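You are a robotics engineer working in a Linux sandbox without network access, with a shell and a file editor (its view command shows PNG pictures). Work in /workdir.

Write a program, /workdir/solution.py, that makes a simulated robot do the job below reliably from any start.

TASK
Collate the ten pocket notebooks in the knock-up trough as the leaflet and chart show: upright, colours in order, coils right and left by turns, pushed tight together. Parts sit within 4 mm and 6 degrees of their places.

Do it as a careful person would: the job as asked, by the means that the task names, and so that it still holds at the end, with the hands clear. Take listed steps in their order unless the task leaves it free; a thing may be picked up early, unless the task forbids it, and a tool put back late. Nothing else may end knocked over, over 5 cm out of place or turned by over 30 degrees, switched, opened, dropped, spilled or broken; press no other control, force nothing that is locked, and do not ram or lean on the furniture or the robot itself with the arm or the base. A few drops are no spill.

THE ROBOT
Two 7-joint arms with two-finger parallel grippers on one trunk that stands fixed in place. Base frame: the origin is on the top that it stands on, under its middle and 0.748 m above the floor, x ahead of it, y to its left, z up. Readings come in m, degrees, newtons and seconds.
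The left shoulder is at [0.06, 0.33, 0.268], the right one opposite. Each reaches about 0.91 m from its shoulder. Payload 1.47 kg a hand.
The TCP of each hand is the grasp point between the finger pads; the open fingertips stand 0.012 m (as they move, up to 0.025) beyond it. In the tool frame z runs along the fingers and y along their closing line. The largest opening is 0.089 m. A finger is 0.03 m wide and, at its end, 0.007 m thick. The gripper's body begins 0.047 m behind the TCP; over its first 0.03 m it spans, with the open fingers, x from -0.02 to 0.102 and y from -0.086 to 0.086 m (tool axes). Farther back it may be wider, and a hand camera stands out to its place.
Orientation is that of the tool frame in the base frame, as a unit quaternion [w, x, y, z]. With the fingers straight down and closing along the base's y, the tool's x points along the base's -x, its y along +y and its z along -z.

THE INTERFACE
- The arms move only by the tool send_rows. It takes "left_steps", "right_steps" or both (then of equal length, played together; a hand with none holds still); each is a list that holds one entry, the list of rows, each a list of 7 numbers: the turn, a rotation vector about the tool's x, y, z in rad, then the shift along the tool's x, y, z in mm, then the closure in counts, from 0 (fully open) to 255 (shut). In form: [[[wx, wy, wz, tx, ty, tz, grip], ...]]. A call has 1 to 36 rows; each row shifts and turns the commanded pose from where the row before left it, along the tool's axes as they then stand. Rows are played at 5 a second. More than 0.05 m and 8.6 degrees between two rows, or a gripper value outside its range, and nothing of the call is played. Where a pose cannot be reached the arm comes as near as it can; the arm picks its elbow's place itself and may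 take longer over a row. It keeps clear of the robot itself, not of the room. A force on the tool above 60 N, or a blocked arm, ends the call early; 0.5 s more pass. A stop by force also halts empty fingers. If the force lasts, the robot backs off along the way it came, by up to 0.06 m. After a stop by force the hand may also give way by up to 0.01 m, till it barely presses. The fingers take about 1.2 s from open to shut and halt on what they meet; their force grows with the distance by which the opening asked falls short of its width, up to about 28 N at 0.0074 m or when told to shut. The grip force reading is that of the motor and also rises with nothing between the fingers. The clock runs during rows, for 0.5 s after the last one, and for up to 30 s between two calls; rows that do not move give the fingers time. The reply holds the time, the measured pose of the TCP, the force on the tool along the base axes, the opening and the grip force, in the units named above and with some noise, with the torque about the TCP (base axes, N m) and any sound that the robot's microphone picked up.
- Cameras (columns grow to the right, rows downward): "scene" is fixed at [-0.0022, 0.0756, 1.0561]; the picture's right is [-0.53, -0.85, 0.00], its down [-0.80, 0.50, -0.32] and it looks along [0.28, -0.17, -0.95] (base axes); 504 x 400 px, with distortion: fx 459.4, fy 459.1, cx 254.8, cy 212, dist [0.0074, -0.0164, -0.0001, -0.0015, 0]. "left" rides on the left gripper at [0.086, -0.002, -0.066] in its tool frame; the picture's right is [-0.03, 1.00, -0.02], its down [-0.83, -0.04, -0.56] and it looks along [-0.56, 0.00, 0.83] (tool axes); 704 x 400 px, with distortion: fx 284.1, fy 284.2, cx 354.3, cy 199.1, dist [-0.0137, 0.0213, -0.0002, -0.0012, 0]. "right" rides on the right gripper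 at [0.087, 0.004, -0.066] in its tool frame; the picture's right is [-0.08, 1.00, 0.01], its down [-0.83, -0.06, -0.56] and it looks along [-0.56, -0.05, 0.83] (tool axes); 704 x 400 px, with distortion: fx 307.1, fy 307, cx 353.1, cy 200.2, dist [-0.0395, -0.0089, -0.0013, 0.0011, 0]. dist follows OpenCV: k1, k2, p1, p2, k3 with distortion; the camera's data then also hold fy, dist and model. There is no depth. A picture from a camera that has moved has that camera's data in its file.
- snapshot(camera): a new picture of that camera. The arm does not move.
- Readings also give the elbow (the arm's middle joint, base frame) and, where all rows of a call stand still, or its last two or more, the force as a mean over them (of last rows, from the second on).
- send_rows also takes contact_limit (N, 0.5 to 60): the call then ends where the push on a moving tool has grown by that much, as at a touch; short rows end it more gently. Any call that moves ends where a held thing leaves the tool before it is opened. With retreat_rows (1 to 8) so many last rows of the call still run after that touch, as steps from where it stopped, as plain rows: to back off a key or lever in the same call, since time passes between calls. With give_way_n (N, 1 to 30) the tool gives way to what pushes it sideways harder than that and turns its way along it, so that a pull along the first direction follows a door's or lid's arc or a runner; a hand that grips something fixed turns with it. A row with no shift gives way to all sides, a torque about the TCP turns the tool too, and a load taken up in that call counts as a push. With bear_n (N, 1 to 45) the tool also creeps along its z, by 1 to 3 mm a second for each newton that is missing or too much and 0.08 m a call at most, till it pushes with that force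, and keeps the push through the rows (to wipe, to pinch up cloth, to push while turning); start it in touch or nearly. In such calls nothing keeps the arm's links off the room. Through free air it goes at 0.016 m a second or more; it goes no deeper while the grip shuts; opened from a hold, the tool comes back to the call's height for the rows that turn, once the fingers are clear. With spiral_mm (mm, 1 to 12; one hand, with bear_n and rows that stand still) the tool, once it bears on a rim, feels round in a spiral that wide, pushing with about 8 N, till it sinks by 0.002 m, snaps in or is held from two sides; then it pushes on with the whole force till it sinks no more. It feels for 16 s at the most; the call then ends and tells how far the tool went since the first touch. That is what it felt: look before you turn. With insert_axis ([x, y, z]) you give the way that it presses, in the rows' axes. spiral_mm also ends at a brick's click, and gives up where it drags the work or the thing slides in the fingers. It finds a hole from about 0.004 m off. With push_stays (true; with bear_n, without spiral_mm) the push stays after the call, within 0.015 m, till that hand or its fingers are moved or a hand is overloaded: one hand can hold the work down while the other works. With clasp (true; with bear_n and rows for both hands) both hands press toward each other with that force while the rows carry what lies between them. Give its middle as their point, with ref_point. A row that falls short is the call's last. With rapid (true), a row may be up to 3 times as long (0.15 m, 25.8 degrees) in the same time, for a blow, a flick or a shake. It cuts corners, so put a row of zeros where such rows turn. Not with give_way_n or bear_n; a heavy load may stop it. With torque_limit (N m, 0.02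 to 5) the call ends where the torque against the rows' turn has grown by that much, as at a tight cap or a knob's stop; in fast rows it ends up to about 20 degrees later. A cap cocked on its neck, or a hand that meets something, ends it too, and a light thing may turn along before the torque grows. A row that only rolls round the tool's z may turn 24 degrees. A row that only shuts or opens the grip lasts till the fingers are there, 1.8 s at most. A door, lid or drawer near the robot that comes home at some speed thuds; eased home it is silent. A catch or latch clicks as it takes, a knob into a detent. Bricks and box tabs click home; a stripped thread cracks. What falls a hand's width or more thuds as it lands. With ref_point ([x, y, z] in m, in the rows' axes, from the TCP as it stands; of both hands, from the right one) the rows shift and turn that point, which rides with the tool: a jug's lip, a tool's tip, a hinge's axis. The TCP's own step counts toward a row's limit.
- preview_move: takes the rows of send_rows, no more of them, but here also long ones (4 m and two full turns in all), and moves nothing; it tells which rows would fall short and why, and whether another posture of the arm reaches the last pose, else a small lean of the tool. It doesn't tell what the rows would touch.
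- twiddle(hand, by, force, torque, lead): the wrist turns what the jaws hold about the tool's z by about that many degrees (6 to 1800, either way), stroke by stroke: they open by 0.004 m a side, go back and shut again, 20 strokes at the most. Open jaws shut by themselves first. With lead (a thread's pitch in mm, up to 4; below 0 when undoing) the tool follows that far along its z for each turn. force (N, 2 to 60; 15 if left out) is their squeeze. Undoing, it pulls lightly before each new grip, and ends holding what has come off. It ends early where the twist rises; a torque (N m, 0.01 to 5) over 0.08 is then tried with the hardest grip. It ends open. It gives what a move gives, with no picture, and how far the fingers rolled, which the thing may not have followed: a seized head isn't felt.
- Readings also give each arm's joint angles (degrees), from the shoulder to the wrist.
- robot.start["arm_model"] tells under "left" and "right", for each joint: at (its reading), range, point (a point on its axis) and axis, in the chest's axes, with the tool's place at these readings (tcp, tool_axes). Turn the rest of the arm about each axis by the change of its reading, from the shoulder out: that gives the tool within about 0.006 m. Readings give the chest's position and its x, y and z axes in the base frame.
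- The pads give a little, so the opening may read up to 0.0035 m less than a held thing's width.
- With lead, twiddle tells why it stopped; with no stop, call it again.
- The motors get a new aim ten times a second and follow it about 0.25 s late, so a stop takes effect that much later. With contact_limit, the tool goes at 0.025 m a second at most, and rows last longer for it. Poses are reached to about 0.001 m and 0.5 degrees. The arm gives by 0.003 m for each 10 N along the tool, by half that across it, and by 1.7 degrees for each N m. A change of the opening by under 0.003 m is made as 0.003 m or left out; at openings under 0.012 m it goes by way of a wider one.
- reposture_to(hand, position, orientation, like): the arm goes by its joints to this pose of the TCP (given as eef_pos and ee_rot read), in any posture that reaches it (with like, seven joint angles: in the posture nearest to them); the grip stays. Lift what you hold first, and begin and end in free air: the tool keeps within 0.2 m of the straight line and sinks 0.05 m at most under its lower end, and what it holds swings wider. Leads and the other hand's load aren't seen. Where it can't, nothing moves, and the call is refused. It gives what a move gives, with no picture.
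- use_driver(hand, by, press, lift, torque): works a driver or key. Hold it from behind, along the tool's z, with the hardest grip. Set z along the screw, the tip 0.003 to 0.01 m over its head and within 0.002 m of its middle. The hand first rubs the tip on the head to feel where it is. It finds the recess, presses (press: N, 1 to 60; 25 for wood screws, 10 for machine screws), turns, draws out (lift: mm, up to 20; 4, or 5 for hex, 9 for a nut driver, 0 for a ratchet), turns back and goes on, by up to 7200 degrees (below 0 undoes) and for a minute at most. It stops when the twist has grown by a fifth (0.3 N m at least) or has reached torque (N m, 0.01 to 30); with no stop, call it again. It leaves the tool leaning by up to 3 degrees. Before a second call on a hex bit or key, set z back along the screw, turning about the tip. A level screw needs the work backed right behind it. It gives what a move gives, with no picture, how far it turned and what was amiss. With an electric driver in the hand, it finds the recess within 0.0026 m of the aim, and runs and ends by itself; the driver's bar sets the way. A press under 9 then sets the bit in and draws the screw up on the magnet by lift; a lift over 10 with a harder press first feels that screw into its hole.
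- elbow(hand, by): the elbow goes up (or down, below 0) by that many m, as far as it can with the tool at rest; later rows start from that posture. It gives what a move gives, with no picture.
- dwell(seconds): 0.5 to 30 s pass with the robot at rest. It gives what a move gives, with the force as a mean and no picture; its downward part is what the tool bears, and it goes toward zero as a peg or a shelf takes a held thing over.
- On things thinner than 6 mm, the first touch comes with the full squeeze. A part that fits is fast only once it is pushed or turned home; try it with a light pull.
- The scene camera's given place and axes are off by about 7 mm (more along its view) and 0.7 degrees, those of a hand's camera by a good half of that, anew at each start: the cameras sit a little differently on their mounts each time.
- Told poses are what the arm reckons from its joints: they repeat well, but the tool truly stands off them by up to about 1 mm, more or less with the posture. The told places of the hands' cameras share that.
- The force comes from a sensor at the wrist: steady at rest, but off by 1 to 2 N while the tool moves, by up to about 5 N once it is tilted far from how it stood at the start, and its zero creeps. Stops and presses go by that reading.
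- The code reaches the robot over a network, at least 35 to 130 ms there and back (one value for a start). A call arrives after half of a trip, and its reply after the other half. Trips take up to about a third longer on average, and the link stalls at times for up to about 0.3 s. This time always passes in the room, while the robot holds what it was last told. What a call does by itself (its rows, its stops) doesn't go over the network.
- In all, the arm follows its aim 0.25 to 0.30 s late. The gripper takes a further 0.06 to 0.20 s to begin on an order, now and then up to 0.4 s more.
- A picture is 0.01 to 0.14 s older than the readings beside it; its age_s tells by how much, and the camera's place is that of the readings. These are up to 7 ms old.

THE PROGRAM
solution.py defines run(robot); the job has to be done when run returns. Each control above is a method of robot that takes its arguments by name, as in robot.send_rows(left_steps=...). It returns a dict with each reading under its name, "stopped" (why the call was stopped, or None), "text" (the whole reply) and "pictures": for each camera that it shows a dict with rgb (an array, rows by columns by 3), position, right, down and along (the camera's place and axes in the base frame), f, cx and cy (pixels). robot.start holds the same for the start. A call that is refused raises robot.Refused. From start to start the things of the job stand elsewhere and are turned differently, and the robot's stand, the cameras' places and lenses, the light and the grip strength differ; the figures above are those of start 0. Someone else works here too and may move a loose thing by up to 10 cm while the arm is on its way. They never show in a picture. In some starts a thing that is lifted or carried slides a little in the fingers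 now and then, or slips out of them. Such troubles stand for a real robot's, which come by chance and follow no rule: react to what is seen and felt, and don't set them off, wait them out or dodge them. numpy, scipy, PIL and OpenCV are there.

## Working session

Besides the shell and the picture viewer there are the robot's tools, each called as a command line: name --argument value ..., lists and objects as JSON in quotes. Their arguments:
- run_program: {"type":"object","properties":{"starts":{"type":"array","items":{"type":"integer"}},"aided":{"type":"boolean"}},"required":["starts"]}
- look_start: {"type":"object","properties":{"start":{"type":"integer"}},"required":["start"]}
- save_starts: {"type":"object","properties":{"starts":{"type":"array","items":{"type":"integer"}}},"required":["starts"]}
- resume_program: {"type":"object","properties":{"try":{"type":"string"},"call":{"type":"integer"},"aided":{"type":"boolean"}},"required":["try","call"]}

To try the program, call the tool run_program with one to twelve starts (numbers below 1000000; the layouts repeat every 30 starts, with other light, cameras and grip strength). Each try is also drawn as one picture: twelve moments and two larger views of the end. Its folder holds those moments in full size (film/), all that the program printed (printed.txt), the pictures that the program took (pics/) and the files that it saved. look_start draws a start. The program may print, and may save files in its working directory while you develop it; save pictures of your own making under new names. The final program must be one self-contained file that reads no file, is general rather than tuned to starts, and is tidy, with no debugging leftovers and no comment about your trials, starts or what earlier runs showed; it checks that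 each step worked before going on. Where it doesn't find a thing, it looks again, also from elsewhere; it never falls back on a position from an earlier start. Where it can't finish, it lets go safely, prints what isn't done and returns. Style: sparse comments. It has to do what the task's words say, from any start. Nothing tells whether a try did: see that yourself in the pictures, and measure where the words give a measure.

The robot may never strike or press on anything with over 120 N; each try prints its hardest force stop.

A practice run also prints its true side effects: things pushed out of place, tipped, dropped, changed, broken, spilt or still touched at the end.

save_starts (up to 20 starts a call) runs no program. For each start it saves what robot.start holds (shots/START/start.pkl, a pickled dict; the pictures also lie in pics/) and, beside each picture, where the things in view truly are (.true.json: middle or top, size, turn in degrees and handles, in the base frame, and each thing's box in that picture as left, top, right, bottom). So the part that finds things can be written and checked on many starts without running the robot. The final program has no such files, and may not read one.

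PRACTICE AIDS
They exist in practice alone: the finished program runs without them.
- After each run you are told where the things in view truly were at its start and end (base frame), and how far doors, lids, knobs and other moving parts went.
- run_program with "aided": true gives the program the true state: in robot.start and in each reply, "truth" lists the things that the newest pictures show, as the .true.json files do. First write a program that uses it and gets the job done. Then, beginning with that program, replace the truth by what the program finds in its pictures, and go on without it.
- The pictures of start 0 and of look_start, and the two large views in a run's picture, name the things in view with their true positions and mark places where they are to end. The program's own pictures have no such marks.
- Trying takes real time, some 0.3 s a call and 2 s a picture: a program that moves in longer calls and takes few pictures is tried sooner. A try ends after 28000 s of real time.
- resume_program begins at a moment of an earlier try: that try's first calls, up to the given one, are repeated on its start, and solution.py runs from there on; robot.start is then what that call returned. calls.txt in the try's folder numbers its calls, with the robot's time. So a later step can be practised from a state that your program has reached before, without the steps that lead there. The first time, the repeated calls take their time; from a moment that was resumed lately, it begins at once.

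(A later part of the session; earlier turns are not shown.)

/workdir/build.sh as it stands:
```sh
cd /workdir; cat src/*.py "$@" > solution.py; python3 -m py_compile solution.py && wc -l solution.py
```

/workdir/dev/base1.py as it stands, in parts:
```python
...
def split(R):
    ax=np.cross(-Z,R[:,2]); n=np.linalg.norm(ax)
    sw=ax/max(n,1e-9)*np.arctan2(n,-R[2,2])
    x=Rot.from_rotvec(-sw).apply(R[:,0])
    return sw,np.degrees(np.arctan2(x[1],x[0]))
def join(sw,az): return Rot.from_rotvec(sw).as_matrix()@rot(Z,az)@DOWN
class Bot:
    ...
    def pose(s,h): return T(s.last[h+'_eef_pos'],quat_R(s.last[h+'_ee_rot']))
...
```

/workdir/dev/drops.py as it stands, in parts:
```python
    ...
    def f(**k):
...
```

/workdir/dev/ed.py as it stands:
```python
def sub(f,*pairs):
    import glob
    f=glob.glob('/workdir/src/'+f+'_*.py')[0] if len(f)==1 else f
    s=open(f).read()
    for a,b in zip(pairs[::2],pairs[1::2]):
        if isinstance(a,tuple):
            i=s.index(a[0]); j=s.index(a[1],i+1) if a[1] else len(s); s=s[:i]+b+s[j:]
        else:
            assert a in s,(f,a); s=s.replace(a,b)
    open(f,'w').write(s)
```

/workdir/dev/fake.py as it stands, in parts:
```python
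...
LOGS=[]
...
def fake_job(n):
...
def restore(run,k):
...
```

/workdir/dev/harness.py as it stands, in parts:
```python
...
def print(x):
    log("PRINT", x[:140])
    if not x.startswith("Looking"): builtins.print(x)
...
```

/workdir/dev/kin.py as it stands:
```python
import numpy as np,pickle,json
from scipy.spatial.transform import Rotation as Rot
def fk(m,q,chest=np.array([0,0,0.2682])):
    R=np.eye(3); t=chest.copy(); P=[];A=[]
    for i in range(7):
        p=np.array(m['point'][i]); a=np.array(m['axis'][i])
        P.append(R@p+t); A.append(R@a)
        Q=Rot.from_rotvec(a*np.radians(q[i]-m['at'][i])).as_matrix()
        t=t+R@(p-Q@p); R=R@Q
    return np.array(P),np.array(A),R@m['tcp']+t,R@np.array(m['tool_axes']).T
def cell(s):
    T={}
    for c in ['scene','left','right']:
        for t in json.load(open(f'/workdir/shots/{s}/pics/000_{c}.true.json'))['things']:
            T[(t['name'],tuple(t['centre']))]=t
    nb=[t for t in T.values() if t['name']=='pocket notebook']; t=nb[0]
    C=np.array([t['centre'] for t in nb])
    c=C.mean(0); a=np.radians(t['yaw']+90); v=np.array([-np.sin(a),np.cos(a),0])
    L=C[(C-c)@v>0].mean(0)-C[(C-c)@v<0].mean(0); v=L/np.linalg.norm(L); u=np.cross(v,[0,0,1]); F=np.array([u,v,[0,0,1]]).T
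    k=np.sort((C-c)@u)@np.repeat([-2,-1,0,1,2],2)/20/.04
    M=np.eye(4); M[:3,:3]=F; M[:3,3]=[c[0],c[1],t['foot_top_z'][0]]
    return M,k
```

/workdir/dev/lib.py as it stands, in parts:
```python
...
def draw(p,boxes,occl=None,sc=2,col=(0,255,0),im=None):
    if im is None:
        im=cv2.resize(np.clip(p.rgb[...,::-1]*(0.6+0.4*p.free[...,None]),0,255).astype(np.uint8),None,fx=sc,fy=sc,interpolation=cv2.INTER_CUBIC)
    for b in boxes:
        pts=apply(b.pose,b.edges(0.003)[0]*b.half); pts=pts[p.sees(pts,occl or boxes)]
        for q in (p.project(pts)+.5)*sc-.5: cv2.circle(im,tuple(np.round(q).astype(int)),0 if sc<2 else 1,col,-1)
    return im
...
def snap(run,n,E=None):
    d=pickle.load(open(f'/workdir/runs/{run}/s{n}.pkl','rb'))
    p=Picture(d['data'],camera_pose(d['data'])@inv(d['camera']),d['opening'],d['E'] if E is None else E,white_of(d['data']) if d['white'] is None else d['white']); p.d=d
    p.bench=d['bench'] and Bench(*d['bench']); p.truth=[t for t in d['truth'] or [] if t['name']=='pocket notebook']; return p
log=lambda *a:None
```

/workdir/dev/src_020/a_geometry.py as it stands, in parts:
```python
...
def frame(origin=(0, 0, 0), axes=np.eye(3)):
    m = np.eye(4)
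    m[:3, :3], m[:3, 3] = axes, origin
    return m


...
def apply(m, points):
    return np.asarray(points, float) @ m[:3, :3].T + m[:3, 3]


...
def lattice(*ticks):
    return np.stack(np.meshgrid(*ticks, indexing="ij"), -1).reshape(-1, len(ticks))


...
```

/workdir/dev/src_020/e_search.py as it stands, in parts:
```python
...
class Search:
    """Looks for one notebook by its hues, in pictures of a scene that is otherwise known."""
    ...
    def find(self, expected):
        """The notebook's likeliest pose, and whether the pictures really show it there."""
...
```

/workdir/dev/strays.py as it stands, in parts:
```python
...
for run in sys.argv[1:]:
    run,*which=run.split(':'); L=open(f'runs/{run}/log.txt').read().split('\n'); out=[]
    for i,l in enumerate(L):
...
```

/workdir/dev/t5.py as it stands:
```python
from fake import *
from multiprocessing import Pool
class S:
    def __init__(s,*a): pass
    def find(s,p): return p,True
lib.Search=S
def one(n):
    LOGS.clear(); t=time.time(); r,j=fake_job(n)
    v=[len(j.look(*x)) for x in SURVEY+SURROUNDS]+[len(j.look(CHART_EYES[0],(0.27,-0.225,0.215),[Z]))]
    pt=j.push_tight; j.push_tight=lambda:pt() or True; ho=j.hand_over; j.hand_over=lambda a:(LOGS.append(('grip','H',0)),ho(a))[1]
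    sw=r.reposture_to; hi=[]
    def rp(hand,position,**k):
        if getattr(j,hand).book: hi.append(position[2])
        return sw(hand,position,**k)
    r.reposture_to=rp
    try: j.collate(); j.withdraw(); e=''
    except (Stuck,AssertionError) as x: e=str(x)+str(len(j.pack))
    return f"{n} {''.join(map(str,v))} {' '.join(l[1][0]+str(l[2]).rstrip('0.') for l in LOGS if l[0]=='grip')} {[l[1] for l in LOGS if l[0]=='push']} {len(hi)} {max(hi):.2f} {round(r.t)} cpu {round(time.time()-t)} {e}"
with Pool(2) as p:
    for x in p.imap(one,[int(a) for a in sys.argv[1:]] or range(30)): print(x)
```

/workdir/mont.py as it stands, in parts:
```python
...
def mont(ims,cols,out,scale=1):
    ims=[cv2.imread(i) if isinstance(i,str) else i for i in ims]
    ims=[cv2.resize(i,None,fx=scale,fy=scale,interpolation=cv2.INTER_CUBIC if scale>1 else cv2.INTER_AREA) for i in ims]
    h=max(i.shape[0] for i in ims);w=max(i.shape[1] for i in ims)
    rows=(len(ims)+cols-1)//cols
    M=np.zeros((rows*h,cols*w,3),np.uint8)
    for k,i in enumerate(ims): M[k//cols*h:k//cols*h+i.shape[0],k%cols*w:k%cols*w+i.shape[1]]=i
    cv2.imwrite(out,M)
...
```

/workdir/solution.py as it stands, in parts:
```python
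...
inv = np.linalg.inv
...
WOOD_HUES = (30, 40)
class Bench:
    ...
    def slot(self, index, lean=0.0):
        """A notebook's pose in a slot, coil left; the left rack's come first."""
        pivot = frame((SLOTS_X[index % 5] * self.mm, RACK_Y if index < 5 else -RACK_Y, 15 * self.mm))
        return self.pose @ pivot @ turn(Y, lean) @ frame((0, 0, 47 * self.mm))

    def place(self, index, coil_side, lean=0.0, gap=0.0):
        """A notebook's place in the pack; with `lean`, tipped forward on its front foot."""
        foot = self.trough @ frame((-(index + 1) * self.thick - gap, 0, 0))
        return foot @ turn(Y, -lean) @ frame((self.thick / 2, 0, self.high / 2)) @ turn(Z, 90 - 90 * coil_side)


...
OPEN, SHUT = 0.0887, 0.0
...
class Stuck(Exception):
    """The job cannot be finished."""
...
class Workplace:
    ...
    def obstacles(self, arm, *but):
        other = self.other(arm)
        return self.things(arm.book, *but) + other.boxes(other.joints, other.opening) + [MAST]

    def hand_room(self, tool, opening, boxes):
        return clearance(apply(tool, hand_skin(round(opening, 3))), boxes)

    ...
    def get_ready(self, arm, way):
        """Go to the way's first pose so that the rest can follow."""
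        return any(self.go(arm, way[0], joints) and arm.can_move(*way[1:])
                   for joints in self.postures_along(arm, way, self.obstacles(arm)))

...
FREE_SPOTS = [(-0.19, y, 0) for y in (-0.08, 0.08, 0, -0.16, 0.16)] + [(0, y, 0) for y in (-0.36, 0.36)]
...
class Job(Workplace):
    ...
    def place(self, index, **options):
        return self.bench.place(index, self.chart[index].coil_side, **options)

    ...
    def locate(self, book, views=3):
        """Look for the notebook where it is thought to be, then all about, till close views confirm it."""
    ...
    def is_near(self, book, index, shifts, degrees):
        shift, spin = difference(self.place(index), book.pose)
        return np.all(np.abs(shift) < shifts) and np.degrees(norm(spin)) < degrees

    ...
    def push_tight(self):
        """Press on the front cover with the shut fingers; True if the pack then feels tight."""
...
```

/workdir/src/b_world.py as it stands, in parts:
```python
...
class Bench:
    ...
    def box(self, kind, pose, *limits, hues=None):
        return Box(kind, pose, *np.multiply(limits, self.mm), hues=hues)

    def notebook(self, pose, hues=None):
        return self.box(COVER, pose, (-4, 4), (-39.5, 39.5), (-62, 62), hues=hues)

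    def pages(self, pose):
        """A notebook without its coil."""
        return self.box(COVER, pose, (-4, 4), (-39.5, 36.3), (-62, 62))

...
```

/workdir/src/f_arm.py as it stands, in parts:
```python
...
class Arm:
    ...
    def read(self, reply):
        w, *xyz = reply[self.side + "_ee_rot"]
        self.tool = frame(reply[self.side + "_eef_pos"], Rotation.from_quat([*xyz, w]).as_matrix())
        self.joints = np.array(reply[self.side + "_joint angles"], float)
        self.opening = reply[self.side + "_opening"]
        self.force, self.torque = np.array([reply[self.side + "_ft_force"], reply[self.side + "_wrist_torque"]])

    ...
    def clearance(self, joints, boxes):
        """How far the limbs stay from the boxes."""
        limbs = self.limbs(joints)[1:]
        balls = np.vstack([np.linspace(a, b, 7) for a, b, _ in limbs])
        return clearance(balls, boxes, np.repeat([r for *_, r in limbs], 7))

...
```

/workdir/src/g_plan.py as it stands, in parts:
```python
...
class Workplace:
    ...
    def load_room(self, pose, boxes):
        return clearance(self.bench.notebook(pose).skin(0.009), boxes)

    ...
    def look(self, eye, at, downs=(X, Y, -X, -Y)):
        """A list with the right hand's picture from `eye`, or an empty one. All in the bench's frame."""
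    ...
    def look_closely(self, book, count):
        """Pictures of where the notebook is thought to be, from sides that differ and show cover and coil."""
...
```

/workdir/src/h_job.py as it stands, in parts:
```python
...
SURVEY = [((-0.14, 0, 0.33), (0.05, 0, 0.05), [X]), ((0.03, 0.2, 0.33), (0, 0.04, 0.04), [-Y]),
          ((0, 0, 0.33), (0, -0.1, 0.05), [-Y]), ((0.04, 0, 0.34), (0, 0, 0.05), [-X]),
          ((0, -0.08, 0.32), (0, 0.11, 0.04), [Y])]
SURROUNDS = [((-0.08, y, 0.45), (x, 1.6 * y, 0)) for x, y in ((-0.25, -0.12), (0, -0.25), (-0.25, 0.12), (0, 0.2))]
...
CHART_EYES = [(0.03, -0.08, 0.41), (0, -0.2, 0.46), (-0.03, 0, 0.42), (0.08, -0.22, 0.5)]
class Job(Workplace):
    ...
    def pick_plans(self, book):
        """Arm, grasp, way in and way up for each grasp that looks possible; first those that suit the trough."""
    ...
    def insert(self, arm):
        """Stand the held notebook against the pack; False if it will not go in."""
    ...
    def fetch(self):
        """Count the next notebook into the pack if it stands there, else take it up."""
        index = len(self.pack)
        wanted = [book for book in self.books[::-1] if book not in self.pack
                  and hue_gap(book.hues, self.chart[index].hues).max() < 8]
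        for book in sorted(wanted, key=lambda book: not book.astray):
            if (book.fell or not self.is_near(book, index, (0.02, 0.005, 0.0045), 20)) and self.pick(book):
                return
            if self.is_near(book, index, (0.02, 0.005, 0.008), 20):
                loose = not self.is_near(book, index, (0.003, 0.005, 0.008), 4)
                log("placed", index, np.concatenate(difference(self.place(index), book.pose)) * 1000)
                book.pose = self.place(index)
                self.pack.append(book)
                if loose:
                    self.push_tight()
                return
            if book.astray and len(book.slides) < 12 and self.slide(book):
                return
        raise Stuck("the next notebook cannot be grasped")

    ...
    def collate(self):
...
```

```bash
cd /workdir && python3 - <<'EOF'
import re
for n in (20,22):
    L=open(f'runs/025_start{n}/log.txt').read().split('\n')
    for i,l in enumerate(L):
        if l.startswith('drag False') and any(m.startswith('> insert') for m in L[i-30:i]):
            j=max(k for k in range(i) if L[k].startswith('> insert')); print(n); print('\n'.join(re.sub(r'\] \[[^\]]*\] F','] F',m)[:130] for m in L[j:i+5] if 'repost' not in m)); break
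EOF
grep -A3 "^drag" runs/025_start26/log.txt | head -14 | sed -E 's/\] \[[^]]*\] F/] F/' | cut -c1-120
cat > dev/t8.py <<'EOF'
from lib import *
ims=[]
for a in sys.argv[1:]:
    run,n=a.split(':'); n=int(n); n=n if n>=0 else len(glob.glob(f'runs/{run}/s[0-9]*.pkl'))+n; p=snap(run,n); B=p.bench
    p.rgb=255*(p.rgb/255)**0.7
    im=draw(p,[B.pages(P) for P,h,s in p.d['books'] if not s],sc=2); ims.append(im[100:700,400:1000])
mont(ims,3,'v/a.png')
EOF
python3 dev/t8.py 025_start16:-1 025_start16:-2 025_start16:-3 025_start26:-1 025_start26:-2 025_start26:-3
```

```text
20
> insert 151 right 
154 send_r r 410.0 [ 59.   2. 226.] F [0.1, 0.1, -1.0] o 0.0084 
155 send_r r 414.1 [ 46.   1. 152.] F [0.2, -0.1, 0.5] o 0.0084 and): the force on the tool changed by as much as 
156 send_r r 415.4 [ 49.   1. 151.] F [-0.6, 0.2, -0.7] o 0.0084 
157 send_r r 416.6 [ 49.   1. 151.] F [-1.9, -0.4, 0.4] o 0.0147 
158 send_r r 418.3 [ 58.  -0. 191.] F [-0.2, 0.1, -0.3] o 0.0152 
159 send_r r 419.4 [ 57.  -0. 240.] F [-0.1, 0.0, -0.4] o 0.0152 
> locate 159  
161 send_r r 423.1 [-26.  15. 207.] F [1.0, 0.0, -0.1] o 0.0889 
162 snap 35
find 1 0.89 2.13 [ 0.4 -0.5 -1.1 -0.9]
located 7
< LOC [41.  5. 83.] n [ 0.9  0.  -0.3] head [0.3 0.  0.9] err (array([-2.5,  3.1,  2. ]), 20, 20)
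> pick 162  
164 send_r l 433.9 [ 98.  98. 759.] F [-0.3, -0.2, 0.4] o 0.0889 
< pick False cpu 5
> slide 164  
165 send_r r 437.2 [  43. -161.  759.] F [1.4, 0.0, 0.4] o 0.0 
drag False 19 [ 0. 90.  0.]
168 send_r r 444.4 [ 31. -56. 115.] F [0.8, -0.2, -0.1] o 0.0 
169 send_r r 445.7 [ 31. -53. 115.] F [-0.3, -2.3, 1.3] o 0.0 and): the force on the tool changed by as much as 
170 send_r r 449.1 [ -2. -56. 177.] F [0.9, -0.3, 0.1] o 0.0 
> locate 170  
22
> insert 390 left 
394 send_r l 919.5 [ 10. -40. 215.] F [-0.8, -0.3, -1.9] o 0.0076 
395 send_r l 923.4 [ -5. -39. 142.] F [0.0, -0.2, -0.8] o 0.0076 nd): the force on the tool changed by as much as w
396 send_r l 924.6 [ -2. -39. 141.] F [-3.3, -0.3, -1.2] o 0.0076 
397 send_r l 925.8 [ -3. -39. 142.] F [-5.2, 0.5, -0.9] o 0.0144 
398 send_r l 927.4 [  1. -77. 151.] F [-0.6, -0.1, -1.8] o 0.0151 
399 send_r l 928.4 [  1. -77. 201.] F [-0.4, 0.1, -1.9] o 0.0151 
> locate 399  
400 send_r l 929.7 [  1. -78. 293.] F [-0.6, 0.0, -2.1] o 0.0151 
403 snap 73
find 1 0.77 1.32 [-0.4 -0.3 -0.7 -1.3]
located 2
< LOC [-4. -2. 98.] n [ 0.9 -0.  -0.3] head [ 0.3 -0.   0.9] err (array([ 2.2, -1. , 11.7]), 20, 20)
> pick 403  
404 send_r r 943.2 [-55. -82. 194.] F [0.2, -0.4, 1.8] o 0.0884 
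406 send_r l 949.1 [ 30. 111. 756.] F [-0.2, -0.8, 0.9] o 0.0877 
< pick False cpu 7
> slide 406  
407 send_r l 962.1 [ 30. 111. 756.] F [-0.2, -0.7, 1.1] o 0.0 
drag False 7 [  -0. -290.    0.]
410 send_r l 969.2 [-16.  55. 129.] F [0.1, -0.5, 0.2] o 0.0 
411 send_r l 970.4 [-15.  50. 130.] F [-0.4, 0.9, 1.3] o 0.0 nd): the force on the tool changed by as much as w
412 send_r l 973.8 [-48.  52. 192.] F [0.2, -0.6, 0.2] o 0.0 
< slide True cpu 10
drag False 4 [-21.2 -21.2   0. ]
243 send_r r 449.1 [116. 168.  49.] F [0.1, -0.9, 0.4] o 0.0 
244 send_r r 450.9 [ 94. 153.  53.] F [-0.5, 6.3, 4.6] o 0.0 
245 send_r r 454.3 [ 63. 148. 110.] F [-0.1, -1.0, 0.4] o 0.0 
--
drag True 0 [-150.   -16.7    0. ]
265 send_r r 509.8 [117. 131.  43.] F [0.7, -0.8, 0.7] o 0.0 and): the force on the tool changed by as much as 
266 send_r r 517.2 [-34. 115.  26.] F [0.1, 0.0, 0.5] o 0.0 
267 send_r r 520.6 [-30. 115.  97.] F [0.0, -0.3, 0.3] o 0.0 
--
drag True 0 [-20.  -16.6   0. ]
284 send_r r 566.3 [ 67. 131.  46.] F [0.4, -0.9, 1.7] o 0.0 and): the force on the tool changed by as much as 
285 send_r r 568.5 [ 52. 113.  39.] F [4.7, -1.6, 6.5] o 0.0 
286 send_r r 572.0 [ 49. 116. 106.] F [0.3, 0.1, 0.3] o 0.0 
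```

View /workdir/v/a.png

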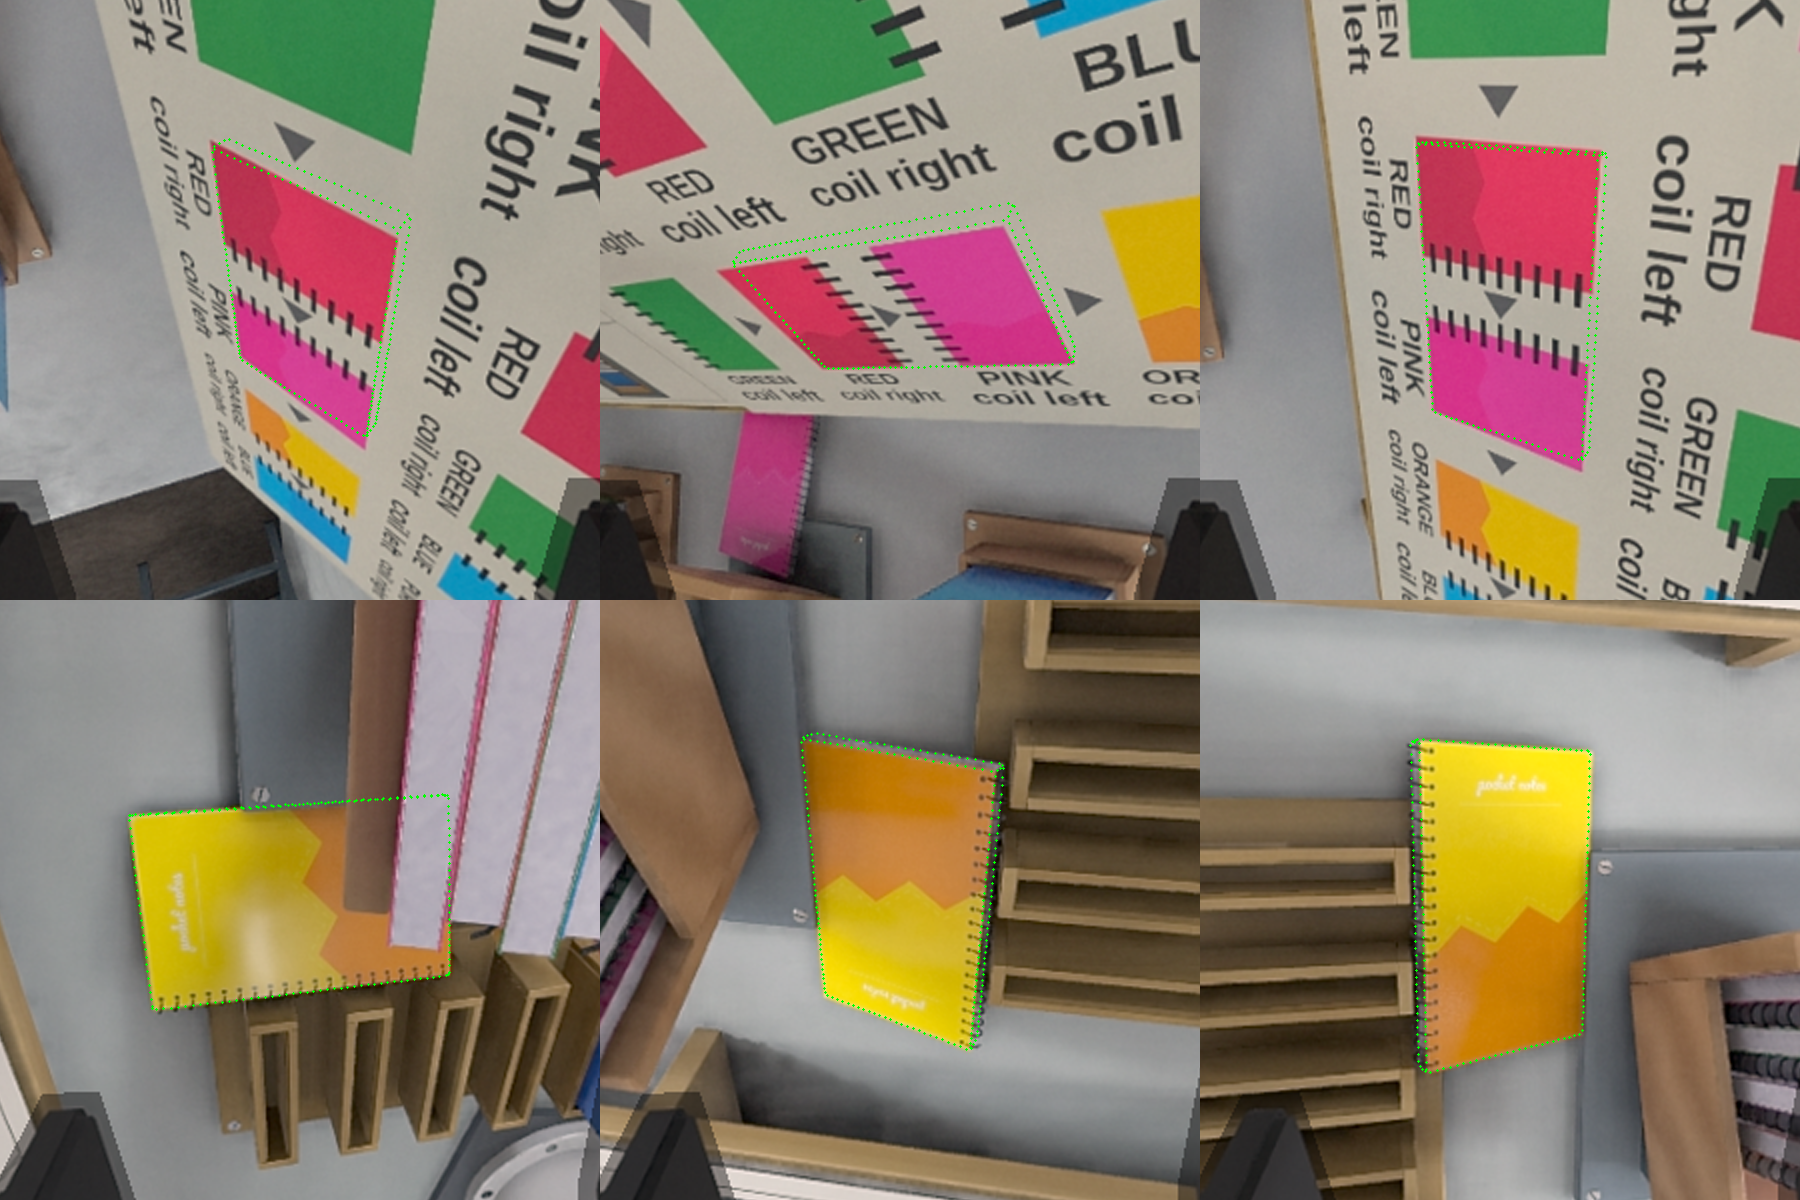

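```bash
cd /workdir && cat > /tmp/e.py <<'EOF'
import sys; sys.path.insert(0,'dev')
from ed import sub
sub('b','''        self.base = self.box("steel", pose, (-85, 85), (-69.5, 69.5), (-10, -0.7))
        self.room = [self.table, self.base,
''','''        self.room = [self.table,
                     self.box("steel", pose, (-85, 85), (-69.5, 69.5), (-10, -0.7)),
''')
sub('e','''        odds = np.clip(np.log(cover''','''            if box.kind == "boards":  # what is printed on them must not pass for a notebook
                depth[index == i] -= 0.05
        odds = np.clip(np.log(cover''')
sub('g','''            if abs(approach[0]) > (0.45 if beyond > 0 else 0.95) and abs(corner) < 47 * bench.mm:
''','''            square = abs(approach[0])
            if (square > 0.45 if beyond > 0 else square > 0.95 or 0.1 < square < 0.3) and abs(corner) < 47 * bench.mm:
''')
sub('h','''            return on_table and self.load_room(frame(shift) @ book.pose, boxes) > -0.003

''','''            return on_table and clearance(core + shift, boxes) > 0

        core = apply(book.pose, lattice([0], np.linspace(-37, 37, 19), np.linspace(-59, 59, 30)) * self.bench.mm)
''','if box not in (self.bench.table, self.bench.base)]','if box is not self.bench.table]',
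 '[2] - self.bench.pose[2, 3]) * Z','[2] - self.bench.pose[2, 3] - 0.002) * Z',
 '{"contact_limit": 10}','{"contact_limit": 12}',
 '''        for _ in range(5):
            pictures += self.look_closely(book, views)
            expected, views = book.pose, 3
''','''        for count in (views, 3, 3, 3, 3):
            pictures += self.look_closely(book, count)
            expected = book.pose
''','[:3, 3]) < 0.012:\n                book.sure','[:3, 3]) < 0.0035 * count:\n                book.sure')
EOF
python3 /tmp/e.py; cat dev/t6.py; cat > dev/t13.py <<'EOF'
from fake import *
for run,k0 in (('025_start22',504),('025_start20',270),('020_start8',163),('020_start4',439)):
    L=open(f'runs/{run}/log.txt').read().split('\n'); i=next(i for i,l in enumerate(L) if l.startswith(f'{k0} '))
    k=int(next(l for l in L[i:] if l.startswith('> pick') or l.startswith('> push')).split()[2]); bi=int(next(l for l in L[i:] if l.startswith('DROP')).split()[2])
    j=restore(run,k); b=j.books[bi]
    if b in j.pack: j.pack.remove(b)
    p=next(j.pick_plans(b),None); print(run,len(j.grasps),p and (p[0].side,p[1].cost,p[1].tool[:3,2],p[1].tool[:3,3]*1000))
run='025_start16'; ps=[snap(run,i) for i in range(7,10)]; d=ps[-1].d; B=ps[0].bench
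bi=[i for i,b in enumerate(d['books']) if not b[2]][0]; boxes=B.fixtures+B.room+[B.notebook(P,h) for P,h,s in d['books'] if s]
for n in (10,13,18):
    P,seen=Search([snap(run,i) for i in range(7,n)],B,d['books'][bi][1],boxes).find(d['books'][bi][0]); print(P[:3,3]*1000,seen,LOGS[-1])
EOF
python3 dev/t13.py
```

```text
from lib import *
import lib,time
from multiprocessing import Pool
def cases(pat):
    for f in sorted(glob.glob(f'runs/{pat}/log.txt')):
        run=f.split('/')[1]; snaps=None
        for l in open(f):
            if l.startswith('> locate'): snaps=[]; k=int(l.split()[2]); first=None
            if re.match(r'\d+ snap',l) and snaps is not None: snaps.append(int(l.split()[2]))
            if (l.startswith('located') or 'was not found' in l) and len(snaps)>1: yield run,k,snaps
def one(c):
    run,k,snaps=c; d=pickle.load(open(f'runs/{run}/k{k}.pkl','rb')); pics=[snap(run,n) for n in snaps]; b=pics[0].bench
    P0,h=[(P,h) for P,h,s in d['books'] if not s][0]; known=[(P,h) for P,h,s in d['books'] if s]
    boxes=b.fixtures+b.room+[b.notebook(P,h) for P,h in known]; T=[t for p in pics for t in p.truth]
    tr=max(T,key=lambda t:min(norm(t['centre']-P[:3,3]) for P,_ in known)); out=[]; L=[]; lib.log=lambda *a:L.append(a); t=time.time()
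    for n in sorted({len(pics)-3 if len(pics)>6 else len(pics),len(pics)}):
        P0,ok=Search(pics[:n],b,h,boxes).find(P0); m=np.sort(L[-1][4])
        out.append(f"n{n} e{norm(P0[:3,3]-tr['centre'])*1000:.0f} a{np.degrees(np.arccos(P0[2,2]))-tr.get('tilt',0):.0f} s{L[-1][2]} {L[-1][3]:.1f} m{m[-1]-m[-2]:.1f}")
    return f'{run} {k}: '+' | '.join(out)+f' {time.time()-t:.0f}s'
if __name__=='__main__':
    with Pool(2) as p:
        for x in p.imap(one,list(cases(sys.argv[1]))): print(x)
025_start22 1704 ('right', np.float64(5.7304647955359185), array([ 1. ,  0. , -0.3]), array([-18.8,   0. ,  23.6]))
025_start20 1552 ('right', np.float64(5.562045345086909), array([ 1. ,  0. , -0.3]), array([-15.6,   0. ,  14.5]))
020_start8 1620 ('left', np.float64(5.294489437060195), array([ 1.,  0., -0.]), array([-13.6,   0. ,  10.2]))
020_start4 1628 ('right', np.float64(5.748314000686022), array([ 1. ,  0. , -0.3]), array([-17.6,   0. ,  24.2]))
[502.  -90.9 165.1] False ('find', 3, np.float64(0.57), np.float64(0.9), array([ 0.5, -1.7, -0.7, -0.7]))
[380.3 106.5   8.7] True ('find', 6, np.float64(1.0), np.float64(2.05), array([-3.2, -1.2,  0.7, -1.3]))
[380.3 105.9   9.5] True ('find', 11, np.float64(0.98), np.float64(5.51), array([-8.4, -0.8,  0.4, -1.7]))
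```

```bash
cd /workdir && sed -i 's/for book in self.books\[::-1\] if book not in self.pack/for book in self.books if book not in self.pack/' src/h_job.py && timeout 570 python3 dev/t5.py | cut -c1-120
```

```text
0 1111111111 r r r [] 3 0.30 86 cpu 7 rows out of reach3
1 1111111111 r r r r r r r r r r [40] 10 0.29 189 cpu 5 
2 1111111111 r r r l r0.3 r r r r r [40] 10 0.30 197 cpu 27 
3 1111111111 r r r r r0.3 r r r r r [40] 10 0.33 181 cpu 11 
4 1111111001 r r r r r0.3 r r r r r [40] 10 0.32 174 cpu 10 
5 1111111111 r r r r r r r r r r [40] 10 0.31 190 cpu 8 
6 1111111111 r r r r r0.3 r0.3 r r r r [40] 10 0.32 196 cpu 20 
7 1111111111 r r r r r r r r r r [40] 10 0.32 176 cpu 5 
8 1111111111 r r r r r1.7 r0.3 r r r r [40] 12 0.76 212 cpu 10 
9 1111111111 r r r r0.3 r r r r r0.3 r [40] 10 0.34 183 cpu 7 
10 1111111111 r r r r r0.3 r0.3 r r r r [40] 10 0.32 202 cpu 8 
11 1111111111 r r r r r r r r r r [40] 10 0.30 179 cpu 5 
12 1111111111 r r r r r1.7 r1.3 r0.3 r r r [40] 10 0.32 223 cpu 16 
13 1111111111 r r r r r0.3 r r r r r [40] 10 0.34 194 cpu 17 
14 1111111111 r0.3 r0.3 r l0.3 r r r r r0.3 r [40] 10 0.32 198 cpu 13 
15 1111111111 r r r r r r r r r r [40] 10 0.30 181 cpu 6 
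16 1111111101 r r r r0.3 r r r r r0.3 r [40] 10 0.31 178 cpu 6 
17 1111111111 r r r r0.3 r r r r r r [40] 10 0.33 184 cpu 6 
18 1111111111 r r r r0.3 r0.3 r r r r0.3 r [40] 10 0.32 181 cpu 13 
19 1111111111 r r r r r r r r r r [40] 10 0.31 195 cpu 5 
20 1111111111 r r r r0.3 r r r r r0.3 r [40] 10 0.33 185 cpu 9 
21 1111111111 r r r r r r r r r r [40] 10 0.30 174 cpu 5 
22 1111111111 r r r r r r r r r r [40] 10 0.30 191 cpu 5 
23 1111111111 r r r r r0.3 r r r r r [40] 10 0.34 195 cpu 15 
24 1111111111 r r r r r0.3 r r r r r [40] 10 0.33 196 cpu 8 
25 1111111101 r r0.3 r l0.3 r r r r r0.3 r [40] 10 0.32 194 cpu 12 
26 1111111111 r r r r0.3 r r r r r0.3 r [40] 10 0.32 184 cpu 8 
27 1111111111 r r r r r r r r r r [40] 10 0.31 188 cpu 7 
28 1111111111 r r r r r r r r r r [40] 10 0.30 194 cpu 9 
29 1111111111 r r r r r r r r r r [40] 10 0.33 192 cpu 14 
```

View /workdir/runs/025_start15/film.png

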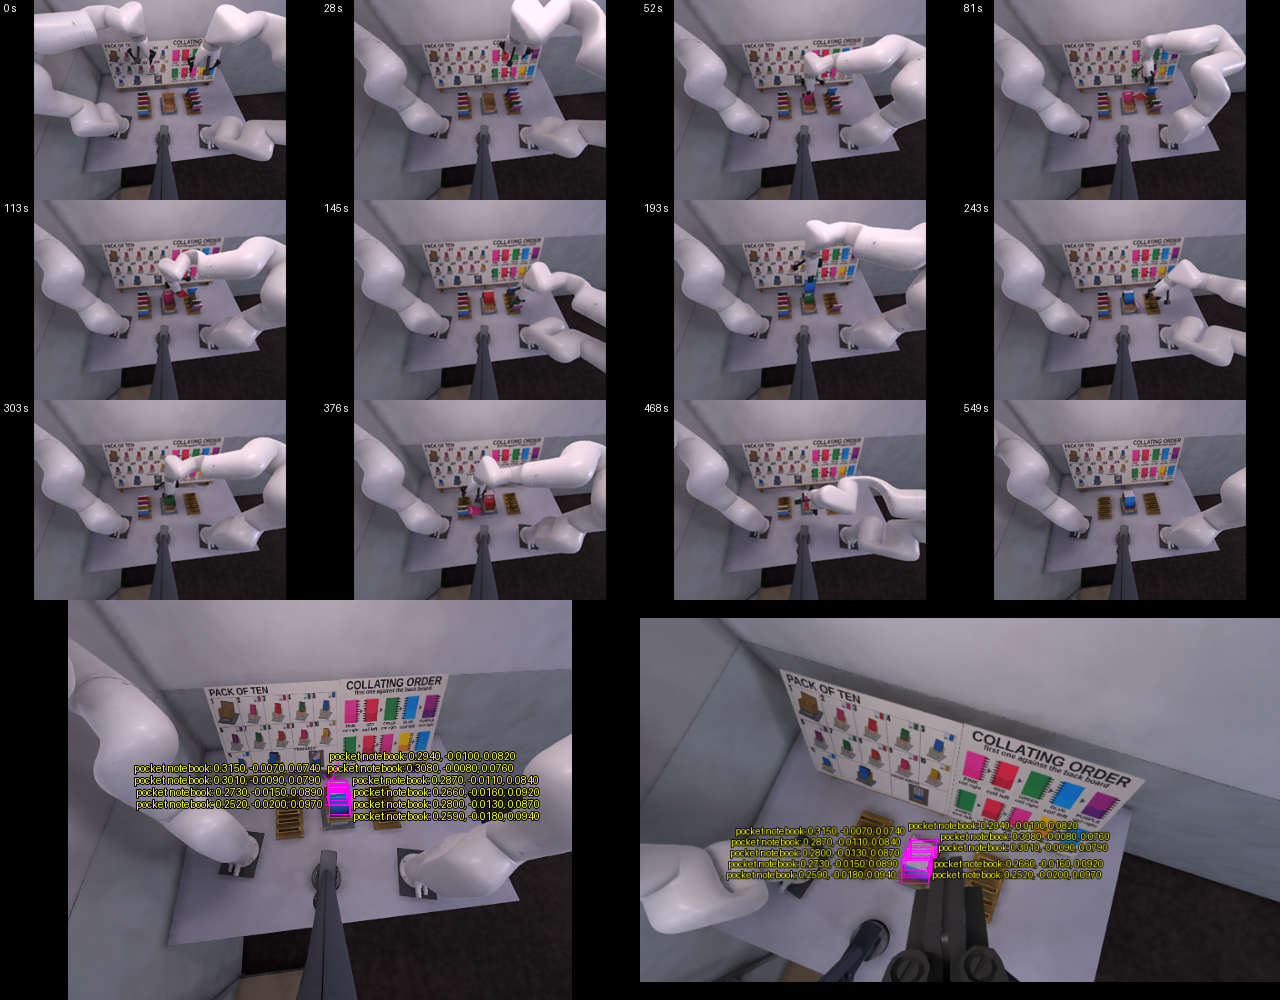

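```bash
cd /workdir && cat > /tmp/t.py <<'EOF'
import sys; sys.path.insert(0,'dev')
from fake import *
import traceback
r,j=fake_job(0); [j.look(*x) for x in SURVEY+SURROUNDS]; j.look(CHART_EYES[0],(0.27,-0.225,0.215),[Z])
try: j.collate()
except AssertionError: print([ (f.name,f.line) for f in traceback.extract_tb(sys.exc_info()[2])][-4:-2], j.right.joints)
print([q[3].round() for h,q0,q in r.swings])
EOF
python3 /tmp/t.py 2>&1 | sed 's/np.float64//g'
```

```text
Traceback (most recent call last):
  File "/tmp/t.py", line 5, in <module>
    try: j.collate()
         ~~~~~~~~~^^
  File "/workdir/src/h_job.py", line 434, in collate
    if self.step():
       ~~~~~~~~~^^
  File "/workdir/src/h_job.py", line 419, in step
    if not (self.insert(holder) or self.hand_over(holder)):
            ~~~~~~~~~~~^^^^^^^^
  File "/workdir/src/h_job.py", line 289, in insert
    self.locate(book, views=1)
    ~~~~~~~~~~~^^^^^^^^^^^^^^^
  File "/workdir/src/h_job.py", line 359, in locate
    book.pose, seen = Search(pictures, self.bench, book.hues, boxes).find(expected)
                      ~~~~~~^^^^^^^^^^^^^^^^^^^^^^^^^^^^^^^^^^^^^^^^
  File "/workdir/src/e_search.py", line 20, in __init__
    self.maps = [self.weigh(picture, palette(hues, 0.2)) for picture in pictures]
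                 ~~~~~~~~~~^^^^^^^^^^^^^^^^^^^^^^^^^^^^^
  File "/workdir/src/e_search.py", line 25, in weigh
    bins = (picture.hue // 4 % 90 * 10 + picture.saturation * 10)[::2, ::2].astype(int)
            ^^^^^^^^^^^
AttributeError: 'NoneType' object has no attribute 'hue'
```

```bash
cd /workdir && sed -i 's/^import traceback/import traceback\nlib.Search=type("S",(),dict(__init__=lambda *a:None,find=lambda s,p:(p,True)))/' /tmp/t.py; python3 /tmp/t.py 2>&1 | sed 's/np.float64//g' | tail -5
```

```text
[('pick', 'self.park(self.other(arm))'), ('park', 'arm.move(frame(max(0.3 - arm.tool[2, 3], 0) * Z) @ arm.tool)')] [  88.   -41.6    0.   167.   -43.8   73.9 -156.9]
[(25.0), (114.0), (145.0), (125.0), (157.0), (157.0), (142.0), (137.0), (126.0), (147.0), (126.0), (25.0), (136.0), (152.0), (151.0), (129.0), (117.0), (119.0), (173.0), (113.0), (120.0), (162.0), (108.0), (121.0), (167.0)]
```

```bash
cd /workdir && cat > /tmp/e.py <<'EOF'
import sys; sys.path.insert(0,'dev')
from ed import sub
sub('h',('        for book, lean, index in zip(self.books, leans','    def place('),
'''        for slot, index in zip(*linear_sum_assignment(np.square(mismatch))):
            book, lean = self.books[slot], leans[slot]
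            book.hues = self.chart[index].hues
            # Grasped nearly upright, a notebook does not bind in its slot.
            book.pose = self.bench.slot(slot, lean / 3) @ inv(self.bench.slot(slot, lean)) @ book.pose

''',
'''    def step(self):''','''    def close_up(self):
        """Push the full pack tight, and look whether its front notebook then stands in its place."""
        front = self.pack[-1]
        for views in (1, 3, 3):
            tight = self.push_tight()
            self.locate(front, views)
            if tight and self.is_near(front, len(self.pack) - 1, 0.004, 6):
                return
        raise Stuck("the pack does not close up")

    def step(self):''',
'''        elif any(self.push_tight() for _ in range(3)):
            return True
        else:
            raise Stuck("the pack does not close up")
''','''        else:
            self.close_up()
            return True
''',
'''            if (way[0][2, 2] < -0.6 and self.hand_room(way[2], OPEN, self.obstacles(arm)) > -0.004
                    and self.load_room(way[1] @ inv(arm.grasp), self.obstacles(arm)) > 0.02 and self.get_ready(arm, way)):
''','''            if (way[0][2, 2] < -0.6 and self.hand_room(way[2], OPEN, boxes) > -0.004
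                    and self.load_room(way[1] @ inv(arm.grasp), boxes) > 0.02 and self.get_ready(arm, way)):
''','''        spots = sorted(FREE_SPOTS''','''        boxes = self.obstacles(arm)
        spots = sorted(FREE_SPOTS''',
'contextlib.suppress(Mishap, Stuck)','contextlib.suppress(Mishap, Stuck, self.robot.Refused)',
'except Stuck as reason','except (Stuck, robot.Refused) as reason')
sub('e','''    vivid *= np.exp(-0.5 * ((saturation - 0.55) / 0.15) ** 2) if hues is WOOD_HUES else np.clip(saturation - 0.2, 0, 0.6)
''','''    if hues is WOOD_HUES:
        vivid *= np.exp(-0.5 * ((saturation - 0.55) / 0.15) ** 2)
    else:
        vivid *= np.clip(saturation - 0.2, 0, 0.6)
''')
EOF
python3 /tmp/e.py; cat > final.sh <<'EOF'
cd /workdir; cat src/*.py | grep -v '^ *log(' > solution.py; python3 -m py_compile solution.py && wc -l solution.py; awk 'length>120{print FILENAME": "FNR}' solution.py; grep -n 'log(' solution.py | grep -v np.log
EOF
sh final.sh; python3 -m pyflakes solution.py 2>&1 | head; tail -c 200 solution.py | cat -A | tail -3; sh build.sh dev/harness.py
```

```text
1390 solution.py
python3.13: No module named pyflakes
    except (Stuck, robot.Refused) as reason:$
        print(f"Not done: {reason}; {len(job.pack)} of 10 notebooks are in the pack.")$
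    job.withdraw()$
1456 solution.py
```

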